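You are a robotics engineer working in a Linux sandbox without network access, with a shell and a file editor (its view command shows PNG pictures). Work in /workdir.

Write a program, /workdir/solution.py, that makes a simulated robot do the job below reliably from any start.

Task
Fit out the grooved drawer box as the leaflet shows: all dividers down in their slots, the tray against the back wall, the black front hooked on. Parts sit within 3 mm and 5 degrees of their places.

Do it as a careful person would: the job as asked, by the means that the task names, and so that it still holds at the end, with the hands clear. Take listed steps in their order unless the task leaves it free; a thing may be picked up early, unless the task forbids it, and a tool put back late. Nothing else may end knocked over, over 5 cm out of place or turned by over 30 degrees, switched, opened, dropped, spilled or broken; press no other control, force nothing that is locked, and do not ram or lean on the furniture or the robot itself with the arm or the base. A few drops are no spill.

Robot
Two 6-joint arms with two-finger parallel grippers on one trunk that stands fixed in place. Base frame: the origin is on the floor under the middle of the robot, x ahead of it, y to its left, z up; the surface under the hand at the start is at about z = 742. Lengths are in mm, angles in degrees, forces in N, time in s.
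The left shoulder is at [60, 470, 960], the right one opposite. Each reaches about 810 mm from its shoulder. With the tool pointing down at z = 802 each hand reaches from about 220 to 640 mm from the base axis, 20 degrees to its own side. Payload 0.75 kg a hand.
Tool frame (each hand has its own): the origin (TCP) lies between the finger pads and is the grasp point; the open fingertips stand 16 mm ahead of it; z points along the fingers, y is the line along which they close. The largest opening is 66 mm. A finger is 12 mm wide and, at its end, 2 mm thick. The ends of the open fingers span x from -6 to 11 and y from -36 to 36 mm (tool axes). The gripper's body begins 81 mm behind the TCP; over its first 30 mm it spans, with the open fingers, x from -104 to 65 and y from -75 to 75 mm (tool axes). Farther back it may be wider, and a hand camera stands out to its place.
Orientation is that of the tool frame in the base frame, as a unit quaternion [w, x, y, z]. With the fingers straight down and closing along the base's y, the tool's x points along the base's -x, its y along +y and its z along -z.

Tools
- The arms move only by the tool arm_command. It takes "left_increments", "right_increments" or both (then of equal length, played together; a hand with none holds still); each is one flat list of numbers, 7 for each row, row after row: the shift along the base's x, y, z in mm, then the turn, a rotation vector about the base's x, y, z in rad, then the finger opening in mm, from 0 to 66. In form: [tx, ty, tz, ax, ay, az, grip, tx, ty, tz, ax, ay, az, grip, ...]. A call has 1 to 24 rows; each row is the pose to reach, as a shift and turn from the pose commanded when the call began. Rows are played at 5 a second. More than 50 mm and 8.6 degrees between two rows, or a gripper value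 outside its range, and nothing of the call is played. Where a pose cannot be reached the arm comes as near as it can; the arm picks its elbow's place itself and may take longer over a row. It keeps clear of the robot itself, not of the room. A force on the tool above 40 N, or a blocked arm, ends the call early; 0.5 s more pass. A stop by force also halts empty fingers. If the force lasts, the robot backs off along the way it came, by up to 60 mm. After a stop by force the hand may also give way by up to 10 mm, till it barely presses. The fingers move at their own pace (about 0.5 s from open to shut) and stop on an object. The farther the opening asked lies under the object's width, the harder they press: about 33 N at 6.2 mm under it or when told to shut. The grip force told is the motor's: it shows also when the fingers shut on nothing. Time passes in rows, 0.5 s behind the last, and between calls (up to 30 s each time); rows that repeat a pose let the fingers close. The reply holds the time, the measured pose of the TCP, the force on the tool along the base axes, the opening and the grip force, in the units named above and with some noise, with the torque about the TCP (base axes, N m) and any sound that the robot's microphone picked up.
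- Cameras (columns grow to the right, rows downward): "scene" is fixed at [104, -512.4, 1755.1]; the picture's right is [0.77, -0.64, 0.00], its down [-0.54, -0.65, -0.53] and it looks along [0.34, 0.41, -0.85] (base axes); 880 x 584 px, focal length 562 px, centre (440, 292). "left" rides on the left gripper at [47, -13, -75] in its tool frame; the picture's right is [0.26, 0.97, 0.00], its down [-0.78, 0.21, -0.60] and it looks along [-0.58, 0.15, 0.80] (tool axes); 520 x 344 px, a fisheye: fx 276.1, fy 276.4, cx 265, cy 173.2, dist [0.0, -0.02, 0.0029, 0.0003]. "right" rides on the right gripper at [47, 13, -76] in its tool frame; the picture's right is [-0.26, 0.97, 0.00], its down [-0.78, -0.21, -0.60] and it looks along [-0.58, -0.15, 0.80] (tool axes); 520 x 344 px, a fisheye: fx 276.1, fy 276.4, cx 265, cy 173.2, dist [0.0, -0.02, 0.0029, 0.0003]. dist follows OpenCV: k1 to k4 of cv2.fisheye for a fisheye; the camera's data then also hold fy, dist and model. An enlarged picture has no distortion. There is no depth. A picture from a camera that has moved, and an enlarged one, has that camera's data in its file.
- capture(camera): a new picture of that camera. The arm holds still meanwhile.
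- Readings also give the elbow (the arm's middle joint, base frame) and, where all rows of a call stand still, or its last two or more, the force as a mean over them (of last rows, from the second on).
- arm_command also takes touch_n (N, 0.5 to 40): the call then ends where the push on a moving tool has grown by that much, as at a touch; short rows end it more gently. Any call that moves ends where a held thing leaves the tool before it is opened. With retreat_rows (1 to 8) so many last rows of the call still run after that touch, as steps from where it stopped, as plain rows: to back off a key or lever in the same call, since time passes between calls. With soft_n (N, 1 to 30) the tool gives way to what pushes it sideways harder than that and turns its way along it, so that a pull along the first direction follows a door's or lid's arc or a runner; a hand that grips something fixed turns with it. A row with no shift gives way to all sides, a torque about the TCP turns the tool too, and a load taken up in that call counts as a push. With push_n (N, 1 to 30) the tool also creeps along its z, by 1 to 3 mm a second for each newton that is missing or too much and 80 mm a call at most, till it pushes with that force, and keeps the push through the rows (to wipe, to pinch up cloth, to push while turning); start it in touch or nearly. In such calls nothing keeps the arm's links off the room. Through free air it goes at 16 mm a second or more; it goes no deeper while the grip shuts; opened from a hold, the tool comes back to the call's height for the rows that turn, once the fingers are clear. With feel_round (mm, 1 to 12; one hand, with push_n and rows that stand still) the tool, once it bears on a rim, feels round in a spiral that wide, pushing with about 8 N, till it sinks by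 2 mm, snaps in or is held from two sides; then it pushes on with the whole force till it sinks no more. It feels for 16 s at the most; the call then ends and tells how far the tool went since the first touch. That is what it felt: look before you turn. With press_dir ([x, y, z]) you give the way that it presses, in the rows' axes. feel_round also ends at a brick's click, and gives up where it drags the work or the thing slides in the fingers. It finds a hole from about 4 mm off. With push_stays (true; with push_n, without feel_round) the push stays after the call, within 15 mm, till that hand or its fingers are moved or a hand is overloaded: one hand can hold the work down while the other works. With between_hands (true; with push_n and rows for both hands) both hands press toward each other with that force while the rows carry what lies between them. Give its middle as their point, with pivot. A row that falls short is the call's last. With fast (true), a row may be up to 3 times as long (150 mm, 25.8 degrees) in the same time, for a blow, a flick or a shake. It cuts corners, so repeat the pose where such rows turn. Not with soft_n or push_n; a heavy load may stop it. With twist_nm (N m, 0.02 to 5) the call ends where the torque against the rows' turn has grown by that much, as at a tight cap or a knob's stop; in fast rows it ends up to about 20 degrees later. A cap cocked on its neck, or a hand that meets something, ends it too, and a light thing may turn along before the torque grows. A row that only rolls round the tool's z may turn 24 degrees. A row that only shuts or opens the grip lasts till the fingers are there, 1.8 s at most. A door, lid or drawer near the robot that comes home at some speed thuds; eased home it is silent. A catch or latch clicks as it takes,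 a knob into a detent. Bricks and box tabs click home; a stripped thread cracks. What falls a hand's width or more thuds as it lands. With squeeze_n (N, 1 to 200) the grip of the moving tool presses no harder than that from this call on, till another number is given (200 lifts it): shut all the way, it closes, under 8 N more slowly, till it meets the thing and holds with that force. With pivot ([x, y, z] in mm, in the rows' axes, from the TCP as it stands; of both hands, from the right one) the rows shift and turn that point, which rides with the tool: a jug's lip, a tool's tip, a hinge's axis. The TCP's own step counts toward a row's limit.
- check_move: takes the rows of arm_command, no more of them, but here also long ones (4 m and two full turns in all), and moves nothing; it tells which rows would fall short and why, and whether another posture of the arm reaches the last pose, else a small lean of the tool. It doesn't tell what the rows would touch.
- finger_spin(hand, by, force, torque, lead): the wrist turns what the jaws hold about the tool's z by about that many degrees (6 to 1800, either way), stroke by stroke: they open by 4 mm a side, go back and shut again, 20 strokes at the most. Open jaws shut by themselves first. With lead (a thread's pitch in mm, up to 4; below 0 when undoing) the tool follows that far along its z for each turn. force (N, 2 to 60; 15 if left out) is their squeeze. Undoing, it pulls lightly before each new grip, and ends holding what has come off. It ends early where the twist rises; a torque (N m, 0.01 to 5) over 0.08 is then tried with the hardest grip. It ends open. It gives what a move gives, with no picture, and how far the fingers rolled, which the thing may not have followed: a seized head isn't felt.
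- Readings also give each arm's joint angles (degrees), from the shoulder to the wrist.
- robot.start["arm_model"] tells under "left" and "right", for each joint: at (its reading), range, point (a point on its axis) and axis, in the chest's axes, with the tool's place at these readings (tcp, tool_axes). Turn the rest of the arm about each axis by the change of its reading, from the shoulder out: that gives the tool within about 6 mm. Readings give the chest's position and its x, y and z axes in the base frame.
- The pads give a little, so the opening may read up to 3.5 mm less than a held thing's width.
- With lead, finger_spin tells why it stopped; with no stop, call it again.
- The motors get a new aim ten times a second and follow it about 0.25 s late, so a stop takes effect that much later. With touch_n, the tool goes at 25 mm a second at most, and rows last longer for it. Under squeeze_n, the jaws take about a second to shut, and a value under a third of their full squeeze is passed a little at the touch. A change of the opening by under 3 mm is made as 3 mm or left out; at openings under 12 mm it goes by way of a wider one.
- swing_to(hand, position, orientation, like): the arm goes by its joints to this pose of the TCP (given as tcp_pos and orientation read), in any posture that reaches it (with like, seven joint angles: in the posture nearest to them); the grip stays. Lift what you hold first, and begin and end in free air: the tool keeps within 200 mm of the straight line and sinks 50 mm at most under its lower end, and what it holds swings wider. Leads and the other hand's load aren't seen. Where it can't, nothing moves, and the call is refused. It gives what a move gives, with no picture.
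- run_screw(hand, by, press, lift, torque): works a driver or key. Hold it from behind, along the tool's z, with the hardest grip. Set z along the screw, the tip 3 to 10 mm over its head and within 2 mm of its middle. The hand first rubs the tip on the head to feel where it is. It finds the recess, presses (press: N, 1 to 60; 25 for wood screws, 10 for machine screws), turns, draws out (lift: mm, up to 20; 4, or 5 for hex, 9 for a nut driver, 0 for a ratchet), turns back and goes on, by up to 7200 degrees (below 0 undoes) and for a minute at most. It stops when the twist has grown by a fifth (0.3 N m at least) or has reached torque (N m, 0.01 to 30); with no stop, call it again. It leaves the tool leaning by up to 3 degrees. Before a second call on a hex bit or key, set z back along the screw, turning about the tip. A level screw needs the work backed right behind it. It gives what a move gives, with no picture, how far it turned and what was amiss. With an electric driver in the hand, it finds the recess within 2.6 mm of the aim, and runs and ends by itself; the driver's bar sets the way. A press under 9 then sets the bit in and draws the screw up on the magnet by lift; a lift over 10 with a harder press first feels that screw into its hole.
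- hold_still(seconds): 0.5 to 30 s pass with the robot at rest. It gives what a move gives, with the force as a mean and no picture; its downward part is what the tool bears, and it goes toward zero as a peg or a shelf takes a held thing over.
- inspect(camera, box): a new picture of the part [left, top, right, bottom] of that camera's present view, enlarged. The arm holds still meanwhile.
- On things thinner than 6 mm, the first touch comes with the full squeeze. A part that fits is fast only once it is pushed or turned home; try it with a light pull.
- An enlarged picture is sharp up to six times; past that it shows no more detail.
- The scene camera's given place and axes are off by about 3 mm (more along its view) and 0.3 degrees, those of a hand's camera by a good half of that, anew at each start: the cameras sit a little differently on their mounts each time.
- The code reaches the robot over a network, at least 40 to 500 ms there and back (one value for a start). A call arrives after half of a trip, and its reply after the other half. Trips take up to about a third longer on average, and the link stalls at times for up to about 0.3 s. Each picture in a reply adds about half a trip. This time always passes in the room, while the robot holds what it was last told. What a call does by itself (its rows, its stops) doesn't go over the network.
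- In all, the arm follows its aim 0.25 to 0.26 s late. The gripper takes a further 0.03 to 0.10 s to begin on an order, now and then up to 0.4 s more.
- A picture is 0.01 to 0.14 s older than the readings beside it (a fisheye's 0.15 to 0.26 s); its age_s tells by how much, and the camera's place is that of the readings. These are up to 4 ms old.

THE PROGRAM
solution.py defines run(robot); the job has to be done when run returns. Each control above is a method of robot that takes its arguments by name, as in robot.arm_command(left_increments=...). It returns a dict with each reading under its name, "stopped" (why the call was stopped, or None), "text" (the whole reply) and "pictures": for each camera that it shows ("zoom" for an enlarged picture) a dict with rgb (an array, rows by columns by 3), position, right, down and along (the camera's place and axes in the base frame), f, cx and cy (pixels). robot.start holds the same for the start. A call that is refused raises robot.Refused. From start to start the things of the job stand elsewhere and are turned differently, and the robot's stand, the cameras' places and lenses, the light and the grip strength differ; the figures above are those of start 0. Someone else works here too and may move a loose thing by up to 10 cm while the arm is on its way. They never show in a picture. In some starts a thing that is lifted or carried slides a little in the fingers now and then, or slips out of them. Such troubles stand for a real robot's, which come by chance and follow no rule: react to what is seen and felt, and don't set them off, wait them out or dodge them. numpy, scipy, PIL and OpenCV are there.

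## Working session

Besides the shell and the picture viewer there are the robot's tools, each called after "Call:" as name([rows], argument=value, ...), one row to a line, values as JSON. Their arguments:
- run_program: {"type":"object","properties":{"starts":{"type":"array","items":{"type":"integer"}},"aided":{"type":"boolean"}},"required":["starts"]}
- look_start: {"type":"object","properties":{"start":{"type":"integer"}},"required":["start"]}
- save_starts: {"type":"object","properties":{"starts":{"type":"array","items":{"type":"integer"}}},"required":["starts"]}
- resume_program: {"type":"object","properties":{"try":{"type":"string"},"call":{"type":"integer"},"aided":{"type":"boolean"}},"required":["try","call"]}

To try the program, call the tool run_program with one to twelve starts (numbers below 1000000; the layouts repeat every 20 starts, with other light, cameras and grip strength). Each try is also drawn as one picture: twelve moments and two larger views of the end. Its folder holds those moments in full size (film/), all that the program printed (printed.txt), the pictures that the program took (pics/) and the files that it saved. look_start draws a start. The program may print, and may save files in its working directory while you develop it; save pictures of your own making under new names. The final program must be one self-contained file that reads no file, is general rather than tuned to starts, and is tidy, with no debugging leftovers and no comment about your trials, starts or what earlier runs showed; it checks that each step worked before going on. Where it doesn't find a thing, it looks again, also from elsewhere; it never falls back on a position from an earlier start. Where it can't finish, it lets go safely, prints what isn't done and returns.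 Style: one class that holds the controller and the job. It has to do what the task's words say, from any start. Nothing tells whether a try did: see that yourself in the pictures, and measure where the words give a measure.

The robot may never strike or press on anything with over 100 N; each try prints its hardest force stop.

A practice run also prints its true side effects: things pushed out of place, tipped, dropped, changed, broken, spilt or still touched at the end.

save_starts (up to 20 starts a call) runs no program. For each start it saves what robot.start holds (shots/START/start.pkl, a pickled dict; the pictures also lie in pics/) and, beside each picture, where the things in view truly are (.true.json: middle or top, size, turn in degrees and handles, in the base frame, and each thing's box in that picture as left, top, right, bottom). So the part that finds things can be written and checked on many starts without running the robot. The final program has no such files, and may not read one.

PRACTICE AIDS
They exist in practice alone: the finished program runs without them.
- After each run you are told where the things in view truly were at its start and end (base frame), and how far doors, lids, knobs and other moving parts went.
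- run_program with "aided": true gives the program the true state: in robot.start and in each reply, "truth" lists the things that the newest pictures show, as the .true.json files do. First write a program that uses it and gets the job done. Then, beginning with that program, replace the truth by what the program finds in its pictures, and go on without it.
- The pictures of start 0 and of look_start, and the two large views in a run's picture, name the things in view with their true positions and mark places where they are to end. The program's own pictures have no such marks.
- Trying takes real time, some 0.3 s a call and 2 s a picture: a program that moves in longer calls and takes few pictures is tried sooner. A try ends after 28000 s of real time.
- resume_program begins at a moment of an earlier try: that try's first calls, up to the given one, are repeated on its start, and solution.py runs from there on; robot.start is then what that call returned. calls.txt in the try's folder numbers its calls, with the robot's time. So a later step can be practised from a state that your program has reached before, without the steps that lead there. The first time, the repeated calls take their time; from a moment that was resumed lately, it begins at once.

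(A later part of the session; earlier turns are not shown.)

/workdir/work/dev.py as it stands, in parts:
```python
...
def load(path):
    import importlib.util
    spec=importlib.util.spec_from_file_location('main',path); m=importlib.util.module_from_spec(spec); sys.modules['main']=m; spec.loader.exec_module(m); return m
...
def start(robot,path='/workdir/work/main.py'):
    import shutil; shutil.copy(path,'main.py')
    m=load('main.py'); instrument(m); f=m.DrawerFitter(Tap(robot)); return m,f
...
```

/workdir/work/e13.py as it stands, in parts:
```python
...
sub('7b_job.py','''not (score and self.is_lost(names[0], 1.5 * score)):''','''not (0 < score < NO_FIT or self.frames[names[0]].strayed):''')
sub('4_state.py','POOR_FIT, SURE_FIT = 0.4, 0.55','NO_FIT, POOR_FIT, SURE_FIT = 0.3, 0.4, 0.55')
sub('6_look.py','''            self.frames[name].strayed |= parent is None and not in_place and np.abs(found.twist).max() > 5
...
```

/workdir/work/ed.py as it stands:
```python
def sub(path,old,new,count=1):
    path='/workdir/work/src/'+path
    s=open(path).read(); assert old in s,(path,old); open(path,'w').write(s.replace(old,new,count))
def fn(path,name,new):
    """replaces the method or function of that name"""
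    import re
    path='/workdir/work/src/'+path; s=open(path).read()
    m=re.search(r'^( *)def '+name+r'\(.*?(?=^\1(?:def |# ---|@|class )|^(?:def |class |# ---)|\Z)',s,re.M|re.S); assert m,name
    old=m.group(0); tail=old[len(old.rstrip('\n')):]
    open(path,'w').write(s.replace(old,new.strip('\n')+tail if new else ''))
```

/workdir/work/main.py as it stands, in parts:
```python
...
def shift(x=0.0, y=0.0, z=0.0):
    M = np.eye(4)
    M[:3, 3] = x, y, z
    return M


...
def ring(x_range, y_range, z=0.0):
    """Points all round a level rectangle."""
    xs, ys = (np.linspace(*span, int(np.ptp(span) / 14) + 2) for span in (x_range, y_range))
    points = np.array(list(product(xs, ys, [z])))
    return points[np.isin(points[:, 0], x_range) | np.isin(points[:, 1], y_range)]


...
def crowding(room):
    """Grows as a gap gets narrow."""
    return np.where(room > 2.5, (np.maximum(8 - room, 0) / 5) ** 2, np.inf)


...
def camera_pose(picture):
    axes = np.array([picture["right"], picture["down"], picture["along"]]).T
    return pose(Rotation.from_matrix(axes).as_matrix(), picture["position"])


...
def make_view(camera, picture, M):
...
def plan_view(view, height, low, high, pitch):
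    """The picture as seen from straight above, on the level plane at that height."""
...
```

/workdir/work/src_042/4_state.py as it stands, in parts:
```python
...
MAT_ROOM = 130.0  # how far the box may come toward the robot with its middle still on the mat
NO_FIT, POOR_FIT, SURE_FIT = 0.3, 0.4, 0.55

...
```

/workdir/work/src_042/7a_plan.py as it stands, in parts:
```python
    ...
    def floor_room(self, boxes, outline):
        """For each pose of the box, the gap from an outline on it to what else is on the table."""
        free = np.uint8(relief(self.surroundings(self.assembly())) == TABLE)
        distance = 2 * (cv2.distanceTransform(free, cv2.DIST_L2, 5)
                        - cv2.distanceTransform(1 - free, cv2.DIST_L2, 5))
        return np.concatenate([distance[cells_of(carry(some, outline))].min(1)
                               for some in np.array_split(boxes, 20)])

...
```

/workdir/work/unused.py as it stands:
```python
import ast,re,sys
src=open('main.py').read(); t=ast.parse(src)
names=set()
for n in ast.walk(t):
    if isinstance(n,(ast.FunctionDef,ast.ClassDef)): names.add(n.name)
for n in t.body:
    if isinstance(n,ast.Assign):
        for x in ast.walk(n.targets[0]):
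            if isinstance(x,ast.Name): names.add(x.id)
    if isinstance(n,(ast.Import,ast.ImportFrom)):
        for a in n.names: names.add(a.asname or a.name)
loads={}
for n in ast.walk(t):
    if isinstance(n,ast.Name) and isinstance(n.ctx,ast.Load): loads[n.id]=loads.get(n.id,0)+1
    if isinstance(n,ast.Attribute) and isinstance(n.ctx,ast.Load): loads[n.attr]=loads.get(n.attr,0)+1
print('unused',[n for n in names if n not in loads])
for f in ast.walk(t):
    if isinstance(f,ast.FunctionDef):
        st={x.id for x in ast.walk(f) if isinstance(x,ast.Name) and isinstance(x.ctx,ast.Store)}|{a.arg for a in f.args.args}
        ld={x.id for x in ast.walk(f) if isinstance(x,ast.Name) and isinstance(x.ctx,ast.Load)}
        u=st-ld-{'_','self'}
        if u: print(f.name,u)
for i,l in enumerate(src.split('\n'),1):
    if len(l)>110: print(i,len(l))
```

View /workdir/runs/043_start252/film.png

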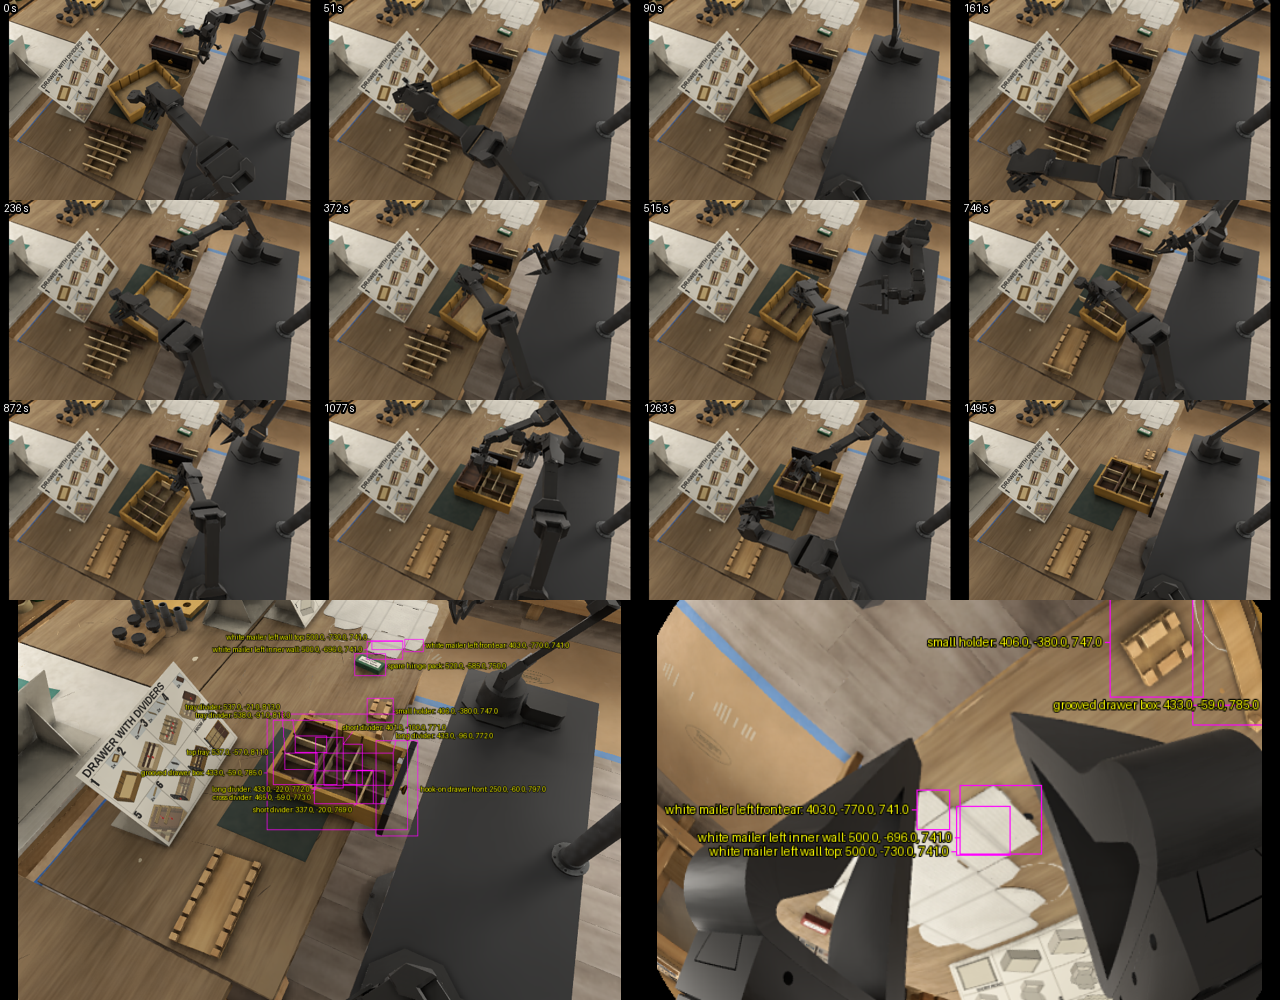

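```bash
cd /workdir/work; cat src/7a_plan.py; ls ../runs/043_start252 ../runs/043_start252/film
```

```text
    # ------------------------------------------------------------ planning

    def whim(self):
        """A random addition to a cost, so that a grip that has just failed is not chosen over and over."""
        return self.misses * self.rng.random()

    def options(self, name, hand, ignored=()):
        """The grips, with their costs, that serve both where a part is and in its seat.

        A grip is the tool's pose in the frame of the part, which may first be turned round.
        Where there is little room beside its holder, the hand comes slanted. A fallen part that
        the box is to make way for can come into any grip, by a handover.
        """
        form, holder, fallen = PARTS[name].shape, self.frames[name].parent, self.frames[name].fallen
        hold, around, found = form.holds, self.surroundings([name, *ignored]), []
        tools, spot, lean = grips(hold.spots, hold.side, form.height - hold.depth, range(-50, 51, 10))
        usual = (spot / hold.easy) ** 2 + (lean / (30 * DEG)) ** 2 + crowding(seat_room(name, tools))
        slants = hold.slants if holder in HOLDERS else hold.slants[:1]
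        pinch = shift(0, hold.side, form.height - hold.depth / 2)
        tilts = pinch @ turn(0, slants * DEG) @ inverse(pinch)
        for turned in [False] if form.sided else [False, True]:
            M = self.where(name) @ turn(2, np.pi * turned)
            if holder == hand:
                tools = (inverse(M) @ self.where(hand))[None]
                costs = crowding(seat_room(name, tools) + 3)[None] + 2 * turned
            elif holder is None and fallen:
                costs = usual[None]
            elif holder not in HANDS:
                at = M @ tilts[:, None] @ tools
                costs = (usual + np.abs(slants)[:, None] / 8
                         + np.maximum(workable(hand, at), workable(hand, shift(z=50) @ at)))
                some = np.isfinite(costs)
                costs[some] += crowding(gap(carry(at[some], hand_points(hold.opening)), around).min(1))
            else:
                break
            found += [Record(cost=cost, grip=tool, slanted=tilt @ tool, start=M @ tilt @ tool,
                             turned=turned, hand=hand)
                      for cost, tilt, tool in zip(costs.min(0), tilts[costs.argmin(0)], tools)
                      if np.isfinite(cost)]
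        return found

    def fitting_cost(self, name, hand, tools):
        """The cost of these grips on a part for putting it into the box where that stands."""
        at = self.where("box") @ seat_in_box(name) @ tools
        room = gap(carry(at, hand_points(40)), self.surroundings([name, *self.assembly()])).min(1)
        above = shift(z=PARTS[name].shape.entry + 15) @ at
        return np.maximum(workable(hand, at), workable(hand, above)) + crowding(room - 6)

    def seat_costs(self, name, boxes):
        """For each pose of the box, the least cost of fitting a part, and the better hand."""
        costs = np.full((2, len(boxes)), np.inf)
        for k, hand in enumerate(HANDS):
            options = self.options(name, hand, self.assembly())
            if options:
                wrists = wrist_of(seat_in_box(name) @ np.array([option.grip for option in options]))
                level = np.float32(carry(boxes, wrists) - SHOULDER[hand])
                rise = level[..., 2] + PARTS[name].shape.entry + 15
                reach = np.hypot(np.hypot(level[..., 0], level[..., 1]), np.maximum(rise, -level[..., 2]))
                cost = stretch_cost(reach + 4) + [option.cost for option in options]
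                if self.frames[name].parent not in ("box", "tray", *HANDS):
                    tips = np.array([option.start @ FINGERTIP for option in options])[:, :3, 3]
                    local = np.float32(carry(np.linalg.inv(boxes), tips))
                    outside = np.linalg.norm(np.maximum(np.abs(local[..., :2]) - (172, 122), 0), axis=-1)
                    below = BOX.height - local[..., 2]
                    cost += ((np.maximum(90 - outside, 0) / 12) ** 2 if self.frames[name].fallen else
                             np.where(below > 0, crowding(outside - 0.5 * below - 18), 0))
                costs[k] = cost.min(1)
        return costs.min(0), HANDS[costs.min(1).argmin()]

    def choose(self, name):
        """The best hand and grip for a part, with the box where it is; None if there is none."""
        seat, found = self.where("box") @ seat_in_box(name), []
        for hand in HANDS:
            options = self.options(name, hand)
            tools = np.array([option.grip for option in options]).reshape(-1, 4, 4)
            for option, cost in zip(options, self.fitting_cost(name, hand, tools)):
                roll = (joints(hand, seat @ option.grip) - joints(hand, option.start))[5]
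                option.cost += cost + 0.1 * roll ** 2 + self.whim()
            found += options
        best = min(found, key=lambda option: option.cost, default=None)
        return best if best and np.isfinite(best.cost) else None

    def onward_cost(self, name, hand, tools):
        """The cost of fitting a part with these grips, or else of the further handover that they need."""
        form = PARTS[name].shape
        turns = [tools] if form.sided else [tools, HALF_TURN @ tools]
        direct = np.min([crowding(seat_room(name, some)) + self.fitting_cost(name, hand, some)
                         for some in turns], 0)
        off_top = np.linalg.norm((tools @ FINGERTIP)[:, :3, 3] - form.height * UP, axis=1)
        return np.minimum(direct, 8 - np.minimum(off_top, 50) / 25)

    def any_grip(self, name, slide=(0.0, 0.0, 0.0)):
        """The best hand and pinch of whatever kind for a part as it lies, or after a slide; or None."""
        M, form = shift(*slide) @ self.where(name), PARTS[name].shape
        around, found = self.surroundings([name]), []
        for pinch, hand in product(pinches(form, (0, -25, 25)), HANDS):
            at, way = M @ pinch.grips, M[:3, :3] @ pinch.way
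            costs = (pinch.costs + 3 * (1 - way[2])
                     + np.maximum(workable(hand, at), workable(hand, shift(*45 * way) @ at)))
            some = np.nonzero(np.isfinite(costs))[0] if way[2] > 0.2 else []
            if len(some):
                room = np.min([gap(carry(shift(*back * way) @ at[some], hand_points(opening)), around).min(1)
                               for back, opening in ((3, pinch.thickness + 6), (3, pinch.opening),
                                                     (20, pinch.opening), (40, pinch.opening))], 0)
                onward = self.onward_cost(name, hand, pinch.true[some])
                costs = costs[some] + crowding(room + 1) + 0.5 * onward
                found += [Record(cost=cost + self.whim(), hand=hand, hold=pinch, grip=pinch.grips[k],
                                 true=pinch.true[k]) for k, cost in zip(some, costs) if np.isfinite(cost)]
        return min(found, key=lambda option: option.cost, default=None)

    def free_slides(self, name):
        """The level shifts that nothing blocks for a lying part, first those after which it is best taken."""
        M, around, found = self.where(name), self.surroundings([name]), []
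        points = carry(shift(z=3) @ M, PARTS[name].shape.edges[:, :3])
        least = np.minimum(gap(points, around), 0) - 2
        for way in turn(2, np.arctan2(M[1, 0], M[0, 0]) + np.arange(8) * np.pi / 4)[:, :3, 0]:
            for length in range(4, 81, 4):
                room = gap(points + length * way, around)
                if (room < least).any() or points[:, 0].mean() + length * way[0] < 280:
                    break
                if length in (24, 44, 80):
                    option = self.any_grip(name, length * way)
                    cost = option.cost if option else 30 - 0.4 * room.mean()
                    found.append((cost + length / 30 + self.whim(), length * way))
                    if option and length > 30:
                        break
        return [slide for _, slide in sorted(found, key=lambda option: option[0])]

    def bearing(self, name):
        """A hand, the pose in which its shut fingers bear on a lying part, and the slide that frees that."""
        M, form, around = self.where(name), PARTS[name].shape, self.surroundings([name])
        roll = np.arctan2(M[2, 1], M[2, 2])
        top = 0.5 / max(abs(np.sin(roll)) / form.holds.thickness, abs(np.cos(roll)) / form.height)
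        spot, way, lean, spin = np.transpose(list(product(
            form.holds.spots, np.arange(4) * 90 * DEG, np.array([0, 20, 40]) * DEG, np.arange(4) * 90 * DEG)))
        tools = turn(2, way) @ turn(1, lean) @ DOWN @ turn(2, spin) @ inverse(FINGERTIP)
        tools[:, :3, 3] += np.outer(spot, [1, 0, 0]) + top * UP
        tools = M @ shift(z=form.height / 2) @ turn(0, -roll) @ tools
        for slide in self.free_slides(name):
            ends = [shift(z=3) @ tools, shift(*slide + 3 * UP) @ tools]
            room = np.min([gap(carry(at, hand_points(0)), around).min(1) for at in ends], 0)
            costs = [np.max([workable(hand, at) for at in ends], 0) + crowding(room)
                     + (spot / 25) ** 2 + (lean / (30 * DEG)) ** 2 for hand in HANDS]
            side, k = np.unravel_index(np.argmin(costs), np.shape(costs))
            if np.isfinite(costs[side][k]):
                return HANDS[side], inverse(M) @ tools[k], slide
        raise RuntimeError(f"no hand can get at the {name} where it lies")

    def meeting(self, name, giver):
        """A pose in the air for a held part, and the pinch with which the other hand takes it there."""
        taker, form = other_hand(giver), PARTS[name].shape
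        held = inverse(self.frames[name].local)
        fingers = finger_solids(released(self.arms[giver].opening))
        taken = np.concatenate([blocks(solids, held) for solids in (GRIPPER, LENS, fingers)])
        poses = np.array([shift(x, y, 990) @ turn(2, yaw * DEG) @ turn(0, roll * DEG) @ turn(1, pitch * DEG)
                          @ shift(z=-form.height / 2) for x, y, yaw, roll, pitch in product(
                              (330, 400), (-60, 60), range(0, 360, 30), range(0, 360, 45), (-40, 0, 40))])
        giving = workable(giver, poses @ held) + 2 * (1 + (poses @ held)[:, 2, 2]) ** 2
        poses, giving, options, found = poses[np.isfinite(giving)], giving[np.isfinite(giving)], [], []
        for pinch in pinches(form):
            room = gap(carry(pinch.grips, hand_points(pinch.opening)), taken).min(1)
            costs = pinch.costs + crowding(room / 2) + self.onward_cost(name, taker, pinch.grips)
            options += [(cost + self.whim(), pinch, grip) for cost, grip in zip(costs, pinch.grips)]
        for cost, pinch, grip in sorted(options, key=lambda option: option[0])[:40]:
            at, before = poses @ grip, poses @ shift(*95 * pinch.way) @ grip
            costs = (cost + giving + 2 * (1 + at[:, 2, 2]) ** 2
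                     + np.maximum(workable(taker, at), workable(taker, before)))
            found += [(costs[k], poses[k], pinch, grip)
                      for k in np.argsort(costs)[:8] if np.isfinite(costs[k])]
        for _, M, pinch, grip in sorted(found, key=lambda option: option[0]):
            if (self.clearance(giver, (M @ held)[None], self.surroundings([name]))[0] > 25
                    and self.clearance(taker, (M @ grip)[None], np.concatenate([
                        self.surroundings([name]), self.arm_solids(giver, M @ held)]), pinch.opening)[0] > 5):
                return M, pinch, grip
        raise RuntimeError(f"the {name} cannot be passed to the other hand")

    def floor_room(self, boxes, outline):
        """For each pose of the box, the gap from an outline on it to what else is on the table."""
        free = np.uint8(relief(self.surroundings(self.assembly())) == TABLE)
        distance = 2 * (cv2.distanceTransform(free, cv2.DIST_L2, 5)
                        - cv2.distanceTransform(1 - free, cv2.DIST_L2, 5))
        return np.concatenate([distance[cells_of(carry(some, outline))].min(1)
                               for some in np.array_split(boxes, 20)])

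    def box_route(self, names, must_move=False):
        """Poses along which to slide the box for the coming parts; none if it stands well."""
        size = 25, 33, 72
        cells = np.indices(size).reshape(3, -1).T
        start = np.ravel_multi_index((12, 16, 0), size)
        M = self.where("box")
        boxes = turn(2, np.arctan2(M[1, 0], M[0, 0]) + cells[:, 2] * 5 * DEG)
        boxes[:, :3, 3] = np.c_[M[:2, 3] + (cells[:, :2] - (12, 16)) * 12.0, np.full(len(cells), MAT)]
        outline = carry(inverse(M), self.outline(self.assembly()))[:, :2]
        room = self.floor_room(boxes, ring(*zip(outline.min(0), outline.max(0))))
        room = np.minimum(room, boxes[:, 0, 3] - self.nearest)
        free = room >= min(4, room[start])
        toll = 1 + (np.maximum(22 - room, 0) / 8) ** 2
        ways = []
        for step in list(product((-1, 0, 1), repeat=3))[14:]:
            to = np.ravel_multi_index((cells + step).T, size, mode=("clip", "clip", "wrap"))
            at = np.nonzero(free & free[to])[0]
            ways.append((0.05 * np.linalg.norm(step) * (toll[at] + toll[to[at]]) / 2, at, to[at]))
        weight, at, to = map(np.concatenate, zip(*ways))
        graph = coo_matrix((weight, (at, to)), shape=(len(cells),) * 2)
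        effort, previous = dijkstra(graph, directed=False, indices=start, return_predecessors=True)
        ends = np.nonzero(np.isfinite(effort) & (cells[:, 2] % 2 == 0) & (cells[:, :2].sum(1) % 2 == 0))[0]
        total = effort[ends] + WORTH_A_MOVE * (ends != start) + 0.2 * toll[ends]
        total[must_move & (effort[ends] < 0.2)] = np.inf
        weight, first = 1.0, None
        for name in names:
            cost, hand = self.seat_costs(name, boxes[ends])
            if name == "front":
                cost += crowding(self.floor_room(boxes[ends], ring((-215, -172), (-135, 135))) / 2)
            weight = 0.1 if first not in (None, hand) else weight
            total += weight * np.minimum(cost, 7) if first else cost
            first, weight = first or hand, min(weight, 0.6)
        if not np.isfinite(total.min()):
            raise RuntimeError(f"the box has no place where the {names[0]} can be put in")
        path = [ends[total.argmin()]]
        while path[-1] != start:
            path.append(previous[path[-1]])
        path = boxes[path[::-1]]
        smooth = [between(b, between(a, c, 0.5), 0.5) for a, b, c in zip(path, path[1:], path[2:])]
        return [path[0], *smooth, path[-1]] if len(path) > 1 else []

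    def wall_grips(self, hand, path):
        """Pinches on the box's walls, with how many poses of a path each can follow and its cost."""
        tools, lean = [], []
        for quarter in range(4):
            spots, side = (range(-135, 136, 45), -116) if quarter % 2 == 0 else (range(-80, 81, 40), -166)
            some = grips(spots, side, 65, (-40, -20, 0, 20, 40))
            tools.extend(turn(2, quarter * np.pi / 2) @ some[0])
            lean.extend(some[2])
        points = hand_points(BOX.holds.opening)
        inside = self.solids(self.assembly())
        shut = hand_points(16)
        around = self.surroundings(self.assembly())
        found = []
        for tool, angle in zip(tools, lean):
            along = np.array(path) @ tool
            cost = workable(hand, along)
            cost[1:][np.abs(np.diff(joints(hand, along)[:, 5])) > 1] = np.inf
            if (np.isfinite(cost[1] + workable(hand, shift(z=35) @ along[0]))
                    and gap(carry(along[0], points), inside).min() > 5
                    and gap(carry(along[0], shut), inside).min() > 0):
                cost[gap(carry(along, points), around).min(1) < 10] = np.inf
                count = np.argmin(np.r_[np.isfinite(cost), False])
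                if count > 1:
                    total = 0.5 * cost[:count].max() + (angle / (35 * DEG)) ** 2 + self.whim()
                    found.append(Record(grip=tool, count=count, hand=hand, cost=total))
        return found

    def drag_grips(self, path):
        """The pinches, one for each hand if that can be, that take the box farthest along a path."""
        left, right = ([] if self.held(hand) else self.wall_grips(hand, path) for hand in HANDS)
        pairs = []
        for a, b in product(left, right):
            apart = np.linalg.norm((a.grip - b.grip)[:2, 3])
            if apart > 150:
                count = min(a.count, b.count)
                cost = a.cost + b.cost + 250 / apart + 2 * (count < len(path)) - 0.5 * count
                pairs.append((cost, count, a, b))
        for _, count, a, b in sorted(pairs, key=lambda pair: pair[0])[:200]:
            if all(self.clearance("left", (M @ a.grip)[None], self.arm_solids("right", M @ b.grip))[0] > 35
                   for M in (path[0], path[count // 2], path[count - 1])):
                return count, [a, b]
        if not left + right:
            raise RuntimeError("no hand can take hold of the box")
        best = min(left + right, key=lambda one: one.cost - 0.5 * min(one.count, 6))
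        return min(best.count, 6), [best]

../runs/043_start252:
calls.txt
film
film.png
pics
printed.txt
solution.py

../runs/043_start252/film:
00_0s.png
01_51s.png
02_90s.png
03_161s.png
04_236s.png
05_372s.png
06_515s.png
07_746s.png
08_872s.png
09_1077s.png
10_1263s.png
11_1495s.png
```

```bash
cd /workdir/work; ls ../shots | head -50; ls shots | head; for f in p1.py p2.py p3.py p4.py lay.py; do echo "== $f"; head -c 900 $f; echo; done
```

```text
0
1
10
11
12
13
14
15
16
17
18
19
2
3
4
5
6
7
8
9
0
1
10
11
12
13
14
15
16
17
== p1.py
from ed import *
sub('2_things.py','''def holds(spots, depth, easy, thickness=6.0, side=0.0, way=UP):
    """Where the fingertips may take a part: along it, below its top and off its middle plane.

    easy is the distance from the middle at which its weight begins to twist it in the fingers,
    and way is the side from which they come.
    """
    return Record(spots=spots, depth=depth, easy=easy, thickness=thickness, side=side, way=way,
                  opening=min(thickness + STRADDLE, 66))
''','''def holds(spots, depth, easy, thickness=6.0, side=0.0, way=UP, slants=(0,)):
    """Where the fingertips may take a part: along it, below its top and off its middle plane.

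    easy is the distance from the middle at which its weight begins to twist it in the fingers,
    way is the side from which they come, and slants are the degrees that it may tip in its holder.
    """
    return Reco
== p2.py
from ed import *
sub('2_things.py','''    kinds = [(turn(2, a), hold.spots, middle, hold.depth, hold.thickness) for a in (0, np.pi)[:1 + bool(hold.side)]]
    if not hold.side:
        kinds += [(turn(0, np.pi), hold.spots, middle, hold.depth, hold.thickness)]
        kinds += [(turn(1, a * DEG), [0], end, 25, hold.thickness) for a in (90, -90)]
    if not hold.side and form.height < 50:
        kinds += [(turn(0, a * DEG), hold.spots, 3, depth, form.height) for a in (90, -90) for depth in (5, 12)]
''','''    kinds = [(facing, hold.spots, middle, hold.depth, hold.thickness)
             for facing in (np.eye(4), HALF_TURN if hold.side else turn(0, np.pi))]
    if not hold.side:
        kinds += [(turn(1, a * DEG), [0], end, 25, hold.thickness) for a in (90, -90)]
    if not hold.side and form.height < 50:
        kinds += [(turn(0, a * DEG), hold.spots, 3, depth, form.height)
           
== p3.py
from ed import *
import re
ring=re.search(r'def ring\(.*',open('src/2_things.py').read(),re.S).group(0)
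sub('2_things.py','\n\n'+ring,'\n\n')
sub('1_geometry.py','def blocks(','''def ring(x_range, y_range, z=0.0):
    """Points all round a level rectangle."""
    xs, ys = (np.linspace(*span, int(np.ptp(span) / 14) + 2) for span in (x_range, y_range))
    points = np.array(list(product(xs, ys, [z])))
    return points[np.isin(points[:, 0], x_range) | np.isin(points[:, 1], y_range)]


def blocks(''')
sub('2_things.py','''LENS = cuboids([20, 62, -26, 26, -94, -68])
''','''LENS = cuboids([20, 62, -26, 26, -94, -68])
BODY_POINTS = np.concatenate([corners(GRIPPER), corners(LENS)]
                             + [ring(x, y, z[1]) for x, y, z in (*GRIPPER[2:], *LENS)])
''')
sub('2_things.py','np.concatenate([points, corners(GRIPPER), corners(LENS)])','np.concatenate([points, BODY_POINTS])')
sub('
== p4.py
from ed import *
sub('7b_job.py','''                if hand not in HANDS:
                    if self.misses and attempt % 2 == 0:
                        self.seek(name)
                    if not (self.fallen or hand == PARTS[name].host and self.choose(name)):
                        self.shift_box(name)
                    hand = self.pick(name)
''','''                if hand not in HANDS:
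                    if self.misses and attempt % 2 == 0:
                        self.seek(name)
                    hand = self.pick(name)
''')
sub('7b_job.py','''        """Takes hold of a part and lifts it; gives the hand, or None if that failed."""
        option = self.choose(name)
''','''        """Readies the box for a part, takes hold of that and lifts it; gives the hand, or None."""
        in_seat = self.frames[name].parent == PARTS[name].host
        if not (self.fallen or in_seat and sel
== lay.py
from t3 import *
for s in range(20):
    f=setup(s)
    print(s,*[f'{n[:5]} {show(f.where(n)):>16}' for n in ('box','divider rack','tray','front holder','small holder')],LEAF[s],MATC[s])
```

```bash
cd /workdir/work; grep -n "def plan_view" -A14 src/3_pictures.py; grep -n "def make_view" -A22 src/3_pictures.py; grep -n "def camera_pose" -A6 src/3_pictures.py
```

```text
235:def plan_view(view, height, low, high, pitch):
236-    """The picture as seen from straight above, on the level plane at that height."""
237-    x, y = np.meshgrid(np.arange(low[0], high[0], pitch), np.arange(low[1], high[1], pitch))
238-    points = np.stack([x, y, np.full_like(x, height)], -1)
239-    u = pixels(view, points).astype(np.float32)
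240-    blur = 0.4 * pitch * view.f / np.linalg.norm(points.mean((0, 1)) - view.pose[:3, 3])
241-    rgb = cv2.GaussianBlur(view.rgb.astype(np.float32), (0, 0), blur)
242-    return points, cv2.remap(rgb, u, None, cv2.INTER_LINEAR, borderMode=cv2.BORDER_REPLICATE)
243-
244-
245-def tones(rgb):
246-    r, g, b = np.moveaxis(np.log(rgb + 8), -1, 0)
247-    return np.stack([g, r - g, g - b], -1)
248-
249-
24:def make_view(camera, picture, M):
25-    rgb = picture["rgb"]
26-    image = cv2.GaussianBlur(np.log(rgb.astype(np.float32) + 25), (0, 0), 0.9)
27-    angle, strength = gradients(image, 0.8)
28-    grain = np.median(strength)
29-    low = max(0.01, 2.2 * grain) * 1e4
30-    ridge = cv2.Canny((strength * np.cos(angle) * 1e4).astype(np.int16),
31-                      (strength * np.sin(angle) * 1e4).astype(np.int16),
32-                      low, 1.8 * low, L2gradient=True) > 0
33-    return Record(camera=camera, pose=M, rgb=rgb, image=image, ridge=ridge, angle=angle,
34-                  distance=ridge_distances(ridge, angle), faint=max(0.012, 2 * grain), f=picture["f"],
35-                  size=np.array(rgb.shape[1::-1]), centre=np.array([picture["cx"], picture["cy"]]) - 0.5)
36-
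37-
38-def ridge_distances(ridge, angle):
39-    """For each of twelve directions, how far each pixel is from an edge that runs that way."""
40-    return np.stack([cv2.distanceTransform(
41-        np.uint8(~ridge | (np.abs(np.sin(angle - k * np.pi / 12)) > 0.26)), cv2.DIST_L2, 3)
42-        for k in range(12)])
43-
44-
45-def gradients(image, blur):
46-    gx, gy = (cv2.Sobel(image, cv2.CV_32F, *order) / 8 for order in ((1, 0), (0, 1)))
3:def camera_pose(picture):
4-    axes = np.array([picture["right"], picture["down"], picture["along"]]).T
5-    return pose(Rotation.from_matrix(axes).as_matrix(), picture["position"])
6-
7-
8-def lens_pixels(lens, local):
9-    """Pixels in a camera's own, unenlarged picture of points in its frame."""
```

```bash
cd /workdir/work; cat t3.py; cat t4.py | head -60; python3 lay.py 2>&1 | tail -22
```

```text
# offline planning test from the true layouts
import pickle,json,sys,time
from main import *
np.set_printoptions(precision=2,suppress=True,linewidth=200)
LEAF=dict(enumerate([700,725,780,700,730,697,742,660,722,612,655,652,772,735,648,745,720,652,655,752]))
MATC=dict(enumerate([490,490,540,495,495,440,500,445,500,450,445,445,548,500,440,495,500,445,445,500]))
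class R: pass
def setup(s):
    r=R(); r.start=pickle.load(open(f'../shots/{s}/start.pkl','rb')); f=DrawerFitter(r)
    t={}
    for c in ('scene','left','right'):
        for x in json.load(open(f'../shots/{s}/pics/000_{c}.true.json'))['things']:
            if x['centre'] not in [y['centre'] for y in t.get(x['name'],[])]: t.setdefault(x['name'],[]).append(x)
    f.enter=lambda n,M:f.add(n,None,M,STANDING)
    P=lambda x,z,a=0:shift(*x['centre'][:2],z)@turn(2,(x['yaw']+a)*DEG)
    f.enter('box',P(t['grooved drawer box'][0],742)); f.enter('tray',P(t['top tray'][0],740,90)); f.enter('front holder',P(t['hook-on drawer front'][0],740,-90))
    l=min(t['long divider'],key=lambda x:x['centre'][1]); f.enter('divider rack',P(l,740)@shift(0,105))
    l=max(t['tray divider'],key=lambda x:x['centre'][1]); f.enter('small holder',P(l,740)@shift(0,-22))
    f.nearest=f.where('box')[0,3]-MAT_ROOM
    f.fixtures=np.concatenate([f.fixtures,blocks(cuboids([[0,200,-250,250,0,130],[45,200,-250,250,130,270]]),shift(LEAF[s]-3,-50,740))])
    return f
def show(M): return f'({M[0,3]:.0f},{M[1,3]:.0f},{np.degrees(np.arctan2(M[1,0],M[0,0])):.0f})'
if __name__=='__main__':
  for s in map(int,sys.argv[1:]):
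    f=setup(s); out=[show(f.where('box'))]; t0=time.time()
    try:
      for k,name in enumerate(PARTS):
        for i in range(6):
            ok=f.choose(name) is not None; path=f.box_route(list(PARTS)[k:],not ok)
            if not path or ok and i>2: break
            n,p=f.drag_grips(path); f.add('box',None,path[n-1],STANDING); out.append(f'>{len(p)}h{show(path[n-1])}r{f.floor_room(np.array(path[:n]*20),ring((-172,172),(-122,122))).min():.0f}')
        o=f.choose(name)
        if o is None: raise RuntimeError('NO '+name)
        tip=(o.grip@FINGERTIP)[:3,3]
        out.append(f'{name[0]}{o.hand[0].upper()}{tip[0]:.0f}/{np.degrees(np.arcsin(o.grip[0,2])):.0f}:{o.cost:.1f}')
        f.add(name,PARTS[name].host,PARTS[name].seat,PLAY); f.done.append(name)
    except RuntimeError as e: out.append(str(e))
    print(s,' '.join(out),f'{time.time()-t0:.0f}s',flush=True)
from t3 import *
f=setup(int(sys.argv[1]))
for name in sys.argv[2:]:
    xs,ys,ws=np.arange(380,470,15),np.arange(-60,121,20),np.arange(0,360,10)
    B=np.array([shift(x,y,742)@turn(2,w*DEG) for x in xs for y in ys for w in ws])
    c,h=f.seat_costs(name,B); room=f.floor_room(B,ring((-172,172),(-122,122)))
    c=np.where(room>4,c,np.inf).reshape(len(xs),len(ys),-1)
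    print(name,h,'ys',ys)
    for x,r in zip(xs,c): print(x,' '.join(f'{v.min():4.1f}@{ws[v.argmin()]:3d}' for v in r))
path=f.box_route(list(PARTS)); print([show(M) for M in path]); print(f.drag_grips(path)[0])
0 box    (495,-35,-90) divid     (515,341,-1) tray    (563,-414,-2) front   (510,-291,172) small    (355,-431,-7) 700 490
1 box      (489,36,65) divid    (500,395,-10) tray    (581,-396,10) front  (444,-248,-178) small   (388,-350,-13) 725 490
2 box    (559,-80,-76) divid    (554,312,-15) tray   (640,-491,-22) front  (479,-335,-174) small    (437,-460,22) 780 540
3 box    (491,-2,-173) divid      (477,340,9) tray    (558,-384,-3) front  (457,-274,-180) small    (352,-428,-6) 700 495
4 box     (506,45,170) divid     (493,353,-9) tray     (554,-450,6) front  (485,-306,-179) small     (348,-410,1) 730 495
5 box   (437,-45,-177) divid      (510,313,2) tray    (529,-500,14) front   (548,-338,174) small   (325,-441,-31) 697 440
6 box    (495,-35,-90) divid     (546,330,-2) tray     (567,-452,6) front   (498,-303,178) small    (356,-416,18) 742 500
7 box  (446,-140,-177) divid      (466,319,1) tray    (567,-466,-8) front   (492,-345,179) small   (330,-490,-18) 660 445
8 box     (496,-34,63) divid    (480,359,-11) tray    (647,-432,-8) front  (593,-294,-180) small    (389,-374,24) 722 500
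9 box    (445,-35,-90) divid     (519,339,-6) tray   (538,-448,-23) front   (432,-273,178) small     (324,-384,3) 612 450
10 box       (446,59,5) divid      (411,358,5) tray     (557,-409,3) front   (408,-283,177) small   (370,-408,-20) 655 445
11 box   (476,-121,-86) divid     (422,257,14) tray   (540,-530,-18) front  (442,-386,-178) small    (312,-557,36) 652 445
12 box      (550,35,60) divid      (563,424,5) tray    (593,-394,-1) front  (489,-236,-178) small     (406,-380,3) 772 548
13 box    (507,81,-168) divid     (583,419,-7) tray  (573,-392,-167) front   (507,-233,175) small    (368,-347,14) 735 500
14 box      (447,-89,3) divid     (434,318,-7) tray    (562,-474,-1) front  (405,-334,-174) small   (320,-480,-23) 648 440
15 box  (517,-114,-175) divid     (584,267,-4) tray    (635,-517,-4) front   (484,-386,177) small   (421,-545,-29) 745 495
16 box     (495,11,170) divid     (510,365,-7) tray    (625,-431,-5) front   (429,-294,178) small    (421,-435,33) 720 500
17 box    (459,-69,-55) divid     (504,300,-7) tray     (529,-480,3) front  (437,-357,-180) small   (318,-463,-16) 652 445
18 box    (448,-3,-173) divid     (458,322,-3) tray     (510,-485,4) front  (495,-341,-173) small   (314,-456,-21) 655 445
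19 box     (502,31,177) divid      (456,363,8) tray    (570,-455,-7) front   (494,-305,179) small    (374,-432,-9) 752 500
```

```bash
cd /workdir/work; cat > k3.py <<'E'
import dev,pickle,numpy as np,cv2
from PIL import Image
m=dev.load('main.py')
tiles=[]
for s in range(20):
    st=pickle.load(open(f'../shots/{s}/start.pkl','rb')); p=st['pictures']['scene']
    v=m.make_view('scene',p,m.camera_pose(p))
    pts,rgb=m.plan_view(v,741,(150,-400),(800,350),2.0)
    im=np.ascontiguousarray(np.clip((rgb/255)**.6*255,0,255).astype(np.uint8))
    for x in range(200,800,100):
        cv2.line(im,((x-150)//2,0),((x-150)//2,375),(255,255,0),1); cv2.putText(im,str(x),((x-150)//2+2,12),0,.35,(255,255,255))
    cv2.putText(im,str(s),(3,360),0,.6,(255,0,0),2)
    tiles.append(im)
Image.fromarray(np.vstack([np.hstack(tiles[i:i+5]) for i in range(0,20,5)])).save('v.png')
E
python3 k3.py
```

```text
(no output)
```

View /workdir/work/v.png

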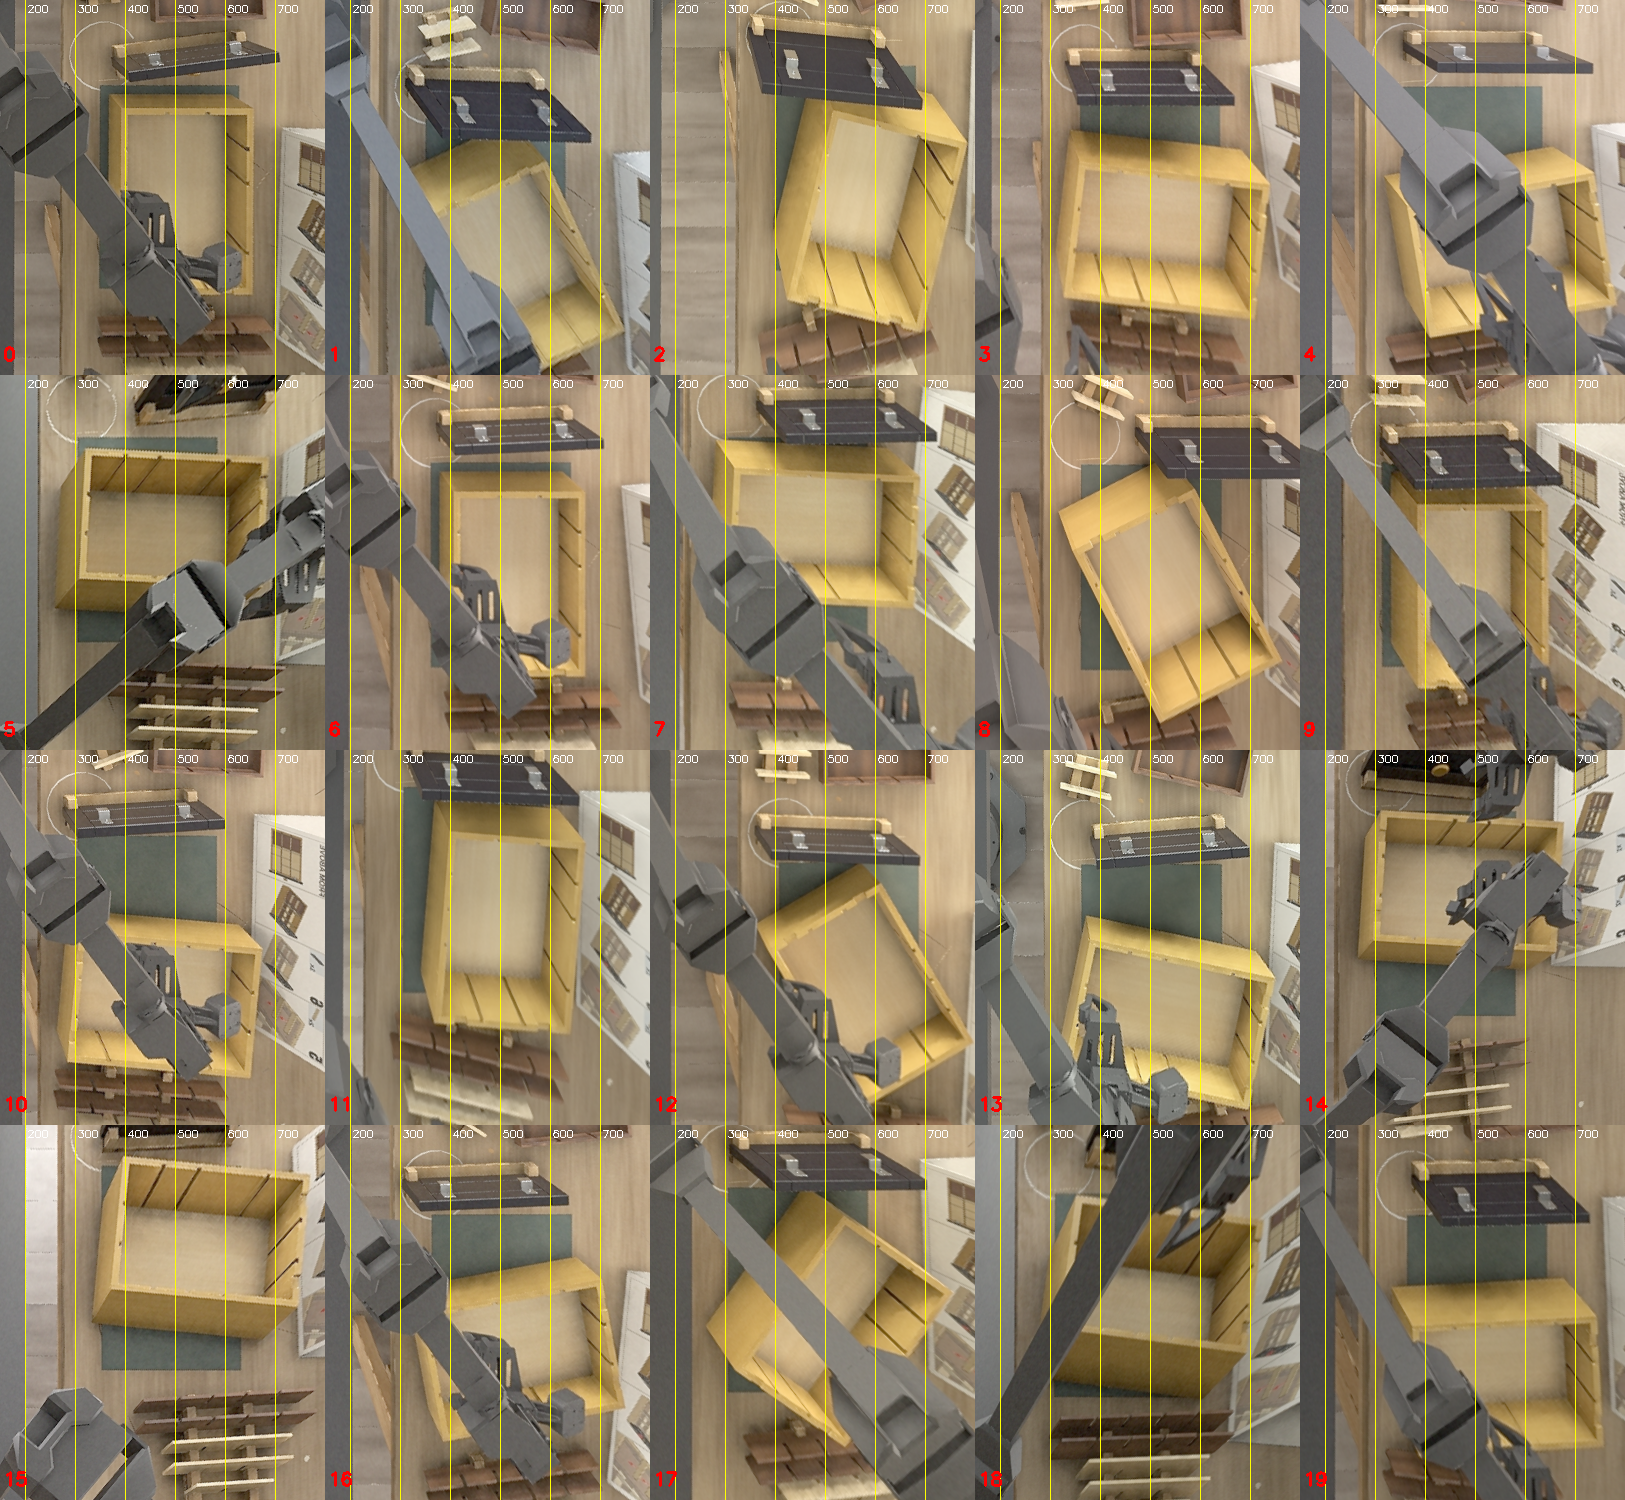

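```bash
cd /workdir/work; nproc; (seq 0 19 | xargs -P 4 -n 5 python3 t3.py | sort -n > plan_before.txt); cat > k4.py <<'E'
from ed import *
sub('7a_plan.py','''                cost += crowding(self.floor_room(boxes[ends], ring((-215, -172), (-135, 135))) / 2)
''','''                cost += crowding(self.floor_room(boxes[ends], ring((-215, -172), (-135, 135))) / 2)
                cost += (np.maximum(self.nearest - (boxes[ends] @ BALANCE)[:, 0, 3], 0) / 5) ** 2
''')
sub('4_state.py','''NO_FIT, POOR''','''BALANCE = shift(x=-42)  # with the heavy front hooked on, this point of the box has to be over the mat
NO_FIT, POOR''')
E
python3 k4.py; python3 dev.py; (seq 0 19 | xargs -P 4 -n 5 python3 t3.py | sort -n > plan_after.txt); diff <(sed -E 's/ [0-9]+s$//' plan_before.txt) <(sed -E 's/ [0-9]+s$//' plan_after.txt)
```

```text
2
Still running in the background as job /tmp/bash_jobs.1000/3c366182576b (pid 14455).
```

```bash
cd /workdir/work; cat /tmp/bash_jobs.1000/3c366182576b/stdout /tmp/bash_jobs.1000/3c366182576b/stderr; echo; grep -c . plan_after.txt; grep -E "NO |no |cannot" plan_after.txt
```

```text
2
13c13
< 12 (550,35,60) >2h(442,95,80)r26 lL0/-10:0.4 lL0/0:0.2 cL0/0:0.0 cL0/0:0.0 sL-28/10:0.3 sL28/0:0.7 >2h(430,-61,-0)r18 tR8/-10:0.6 tR7/40:2.3 tR0/20:1.0 fR0/0:0.1
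---
> 12 (550,35,60) >2h(442,95,80)r26 lL0/-10:0.4 lL0/0:0.2 cL0/0:0.0 cL0/0:0.0 sL-28/10:0.3 sL28/0:0.7 >2h(442,-49,180)r26 tR0/0:0.1 tR0/0:0.0 tR0/0:0.1 >2h(442,47,100)r24 fR0/0:1.0

20
```

```bash
cd /workdir/work; python3 dev.py; python3 unused.py; awk 'length>110' src/*; diff main.py ../solution.py; md5sum main.py ../solution.py
```

```text
unused ['__init__', 'run']
801d800
< BALANCE = shift(x=-42)  # with the heavy front hooked on, this point of the box has to be over the mat
1814d1812
<                 cost += (np.maximum(self.nearest - (boxes[ends] @ BALANCE)[:, 0, 3], 0) / 5) ** 2
df3bc67326af20c48c1cace18339384f  main.py
eccbb769acc3e9cf935a064f9329edec  ../solution.py
```

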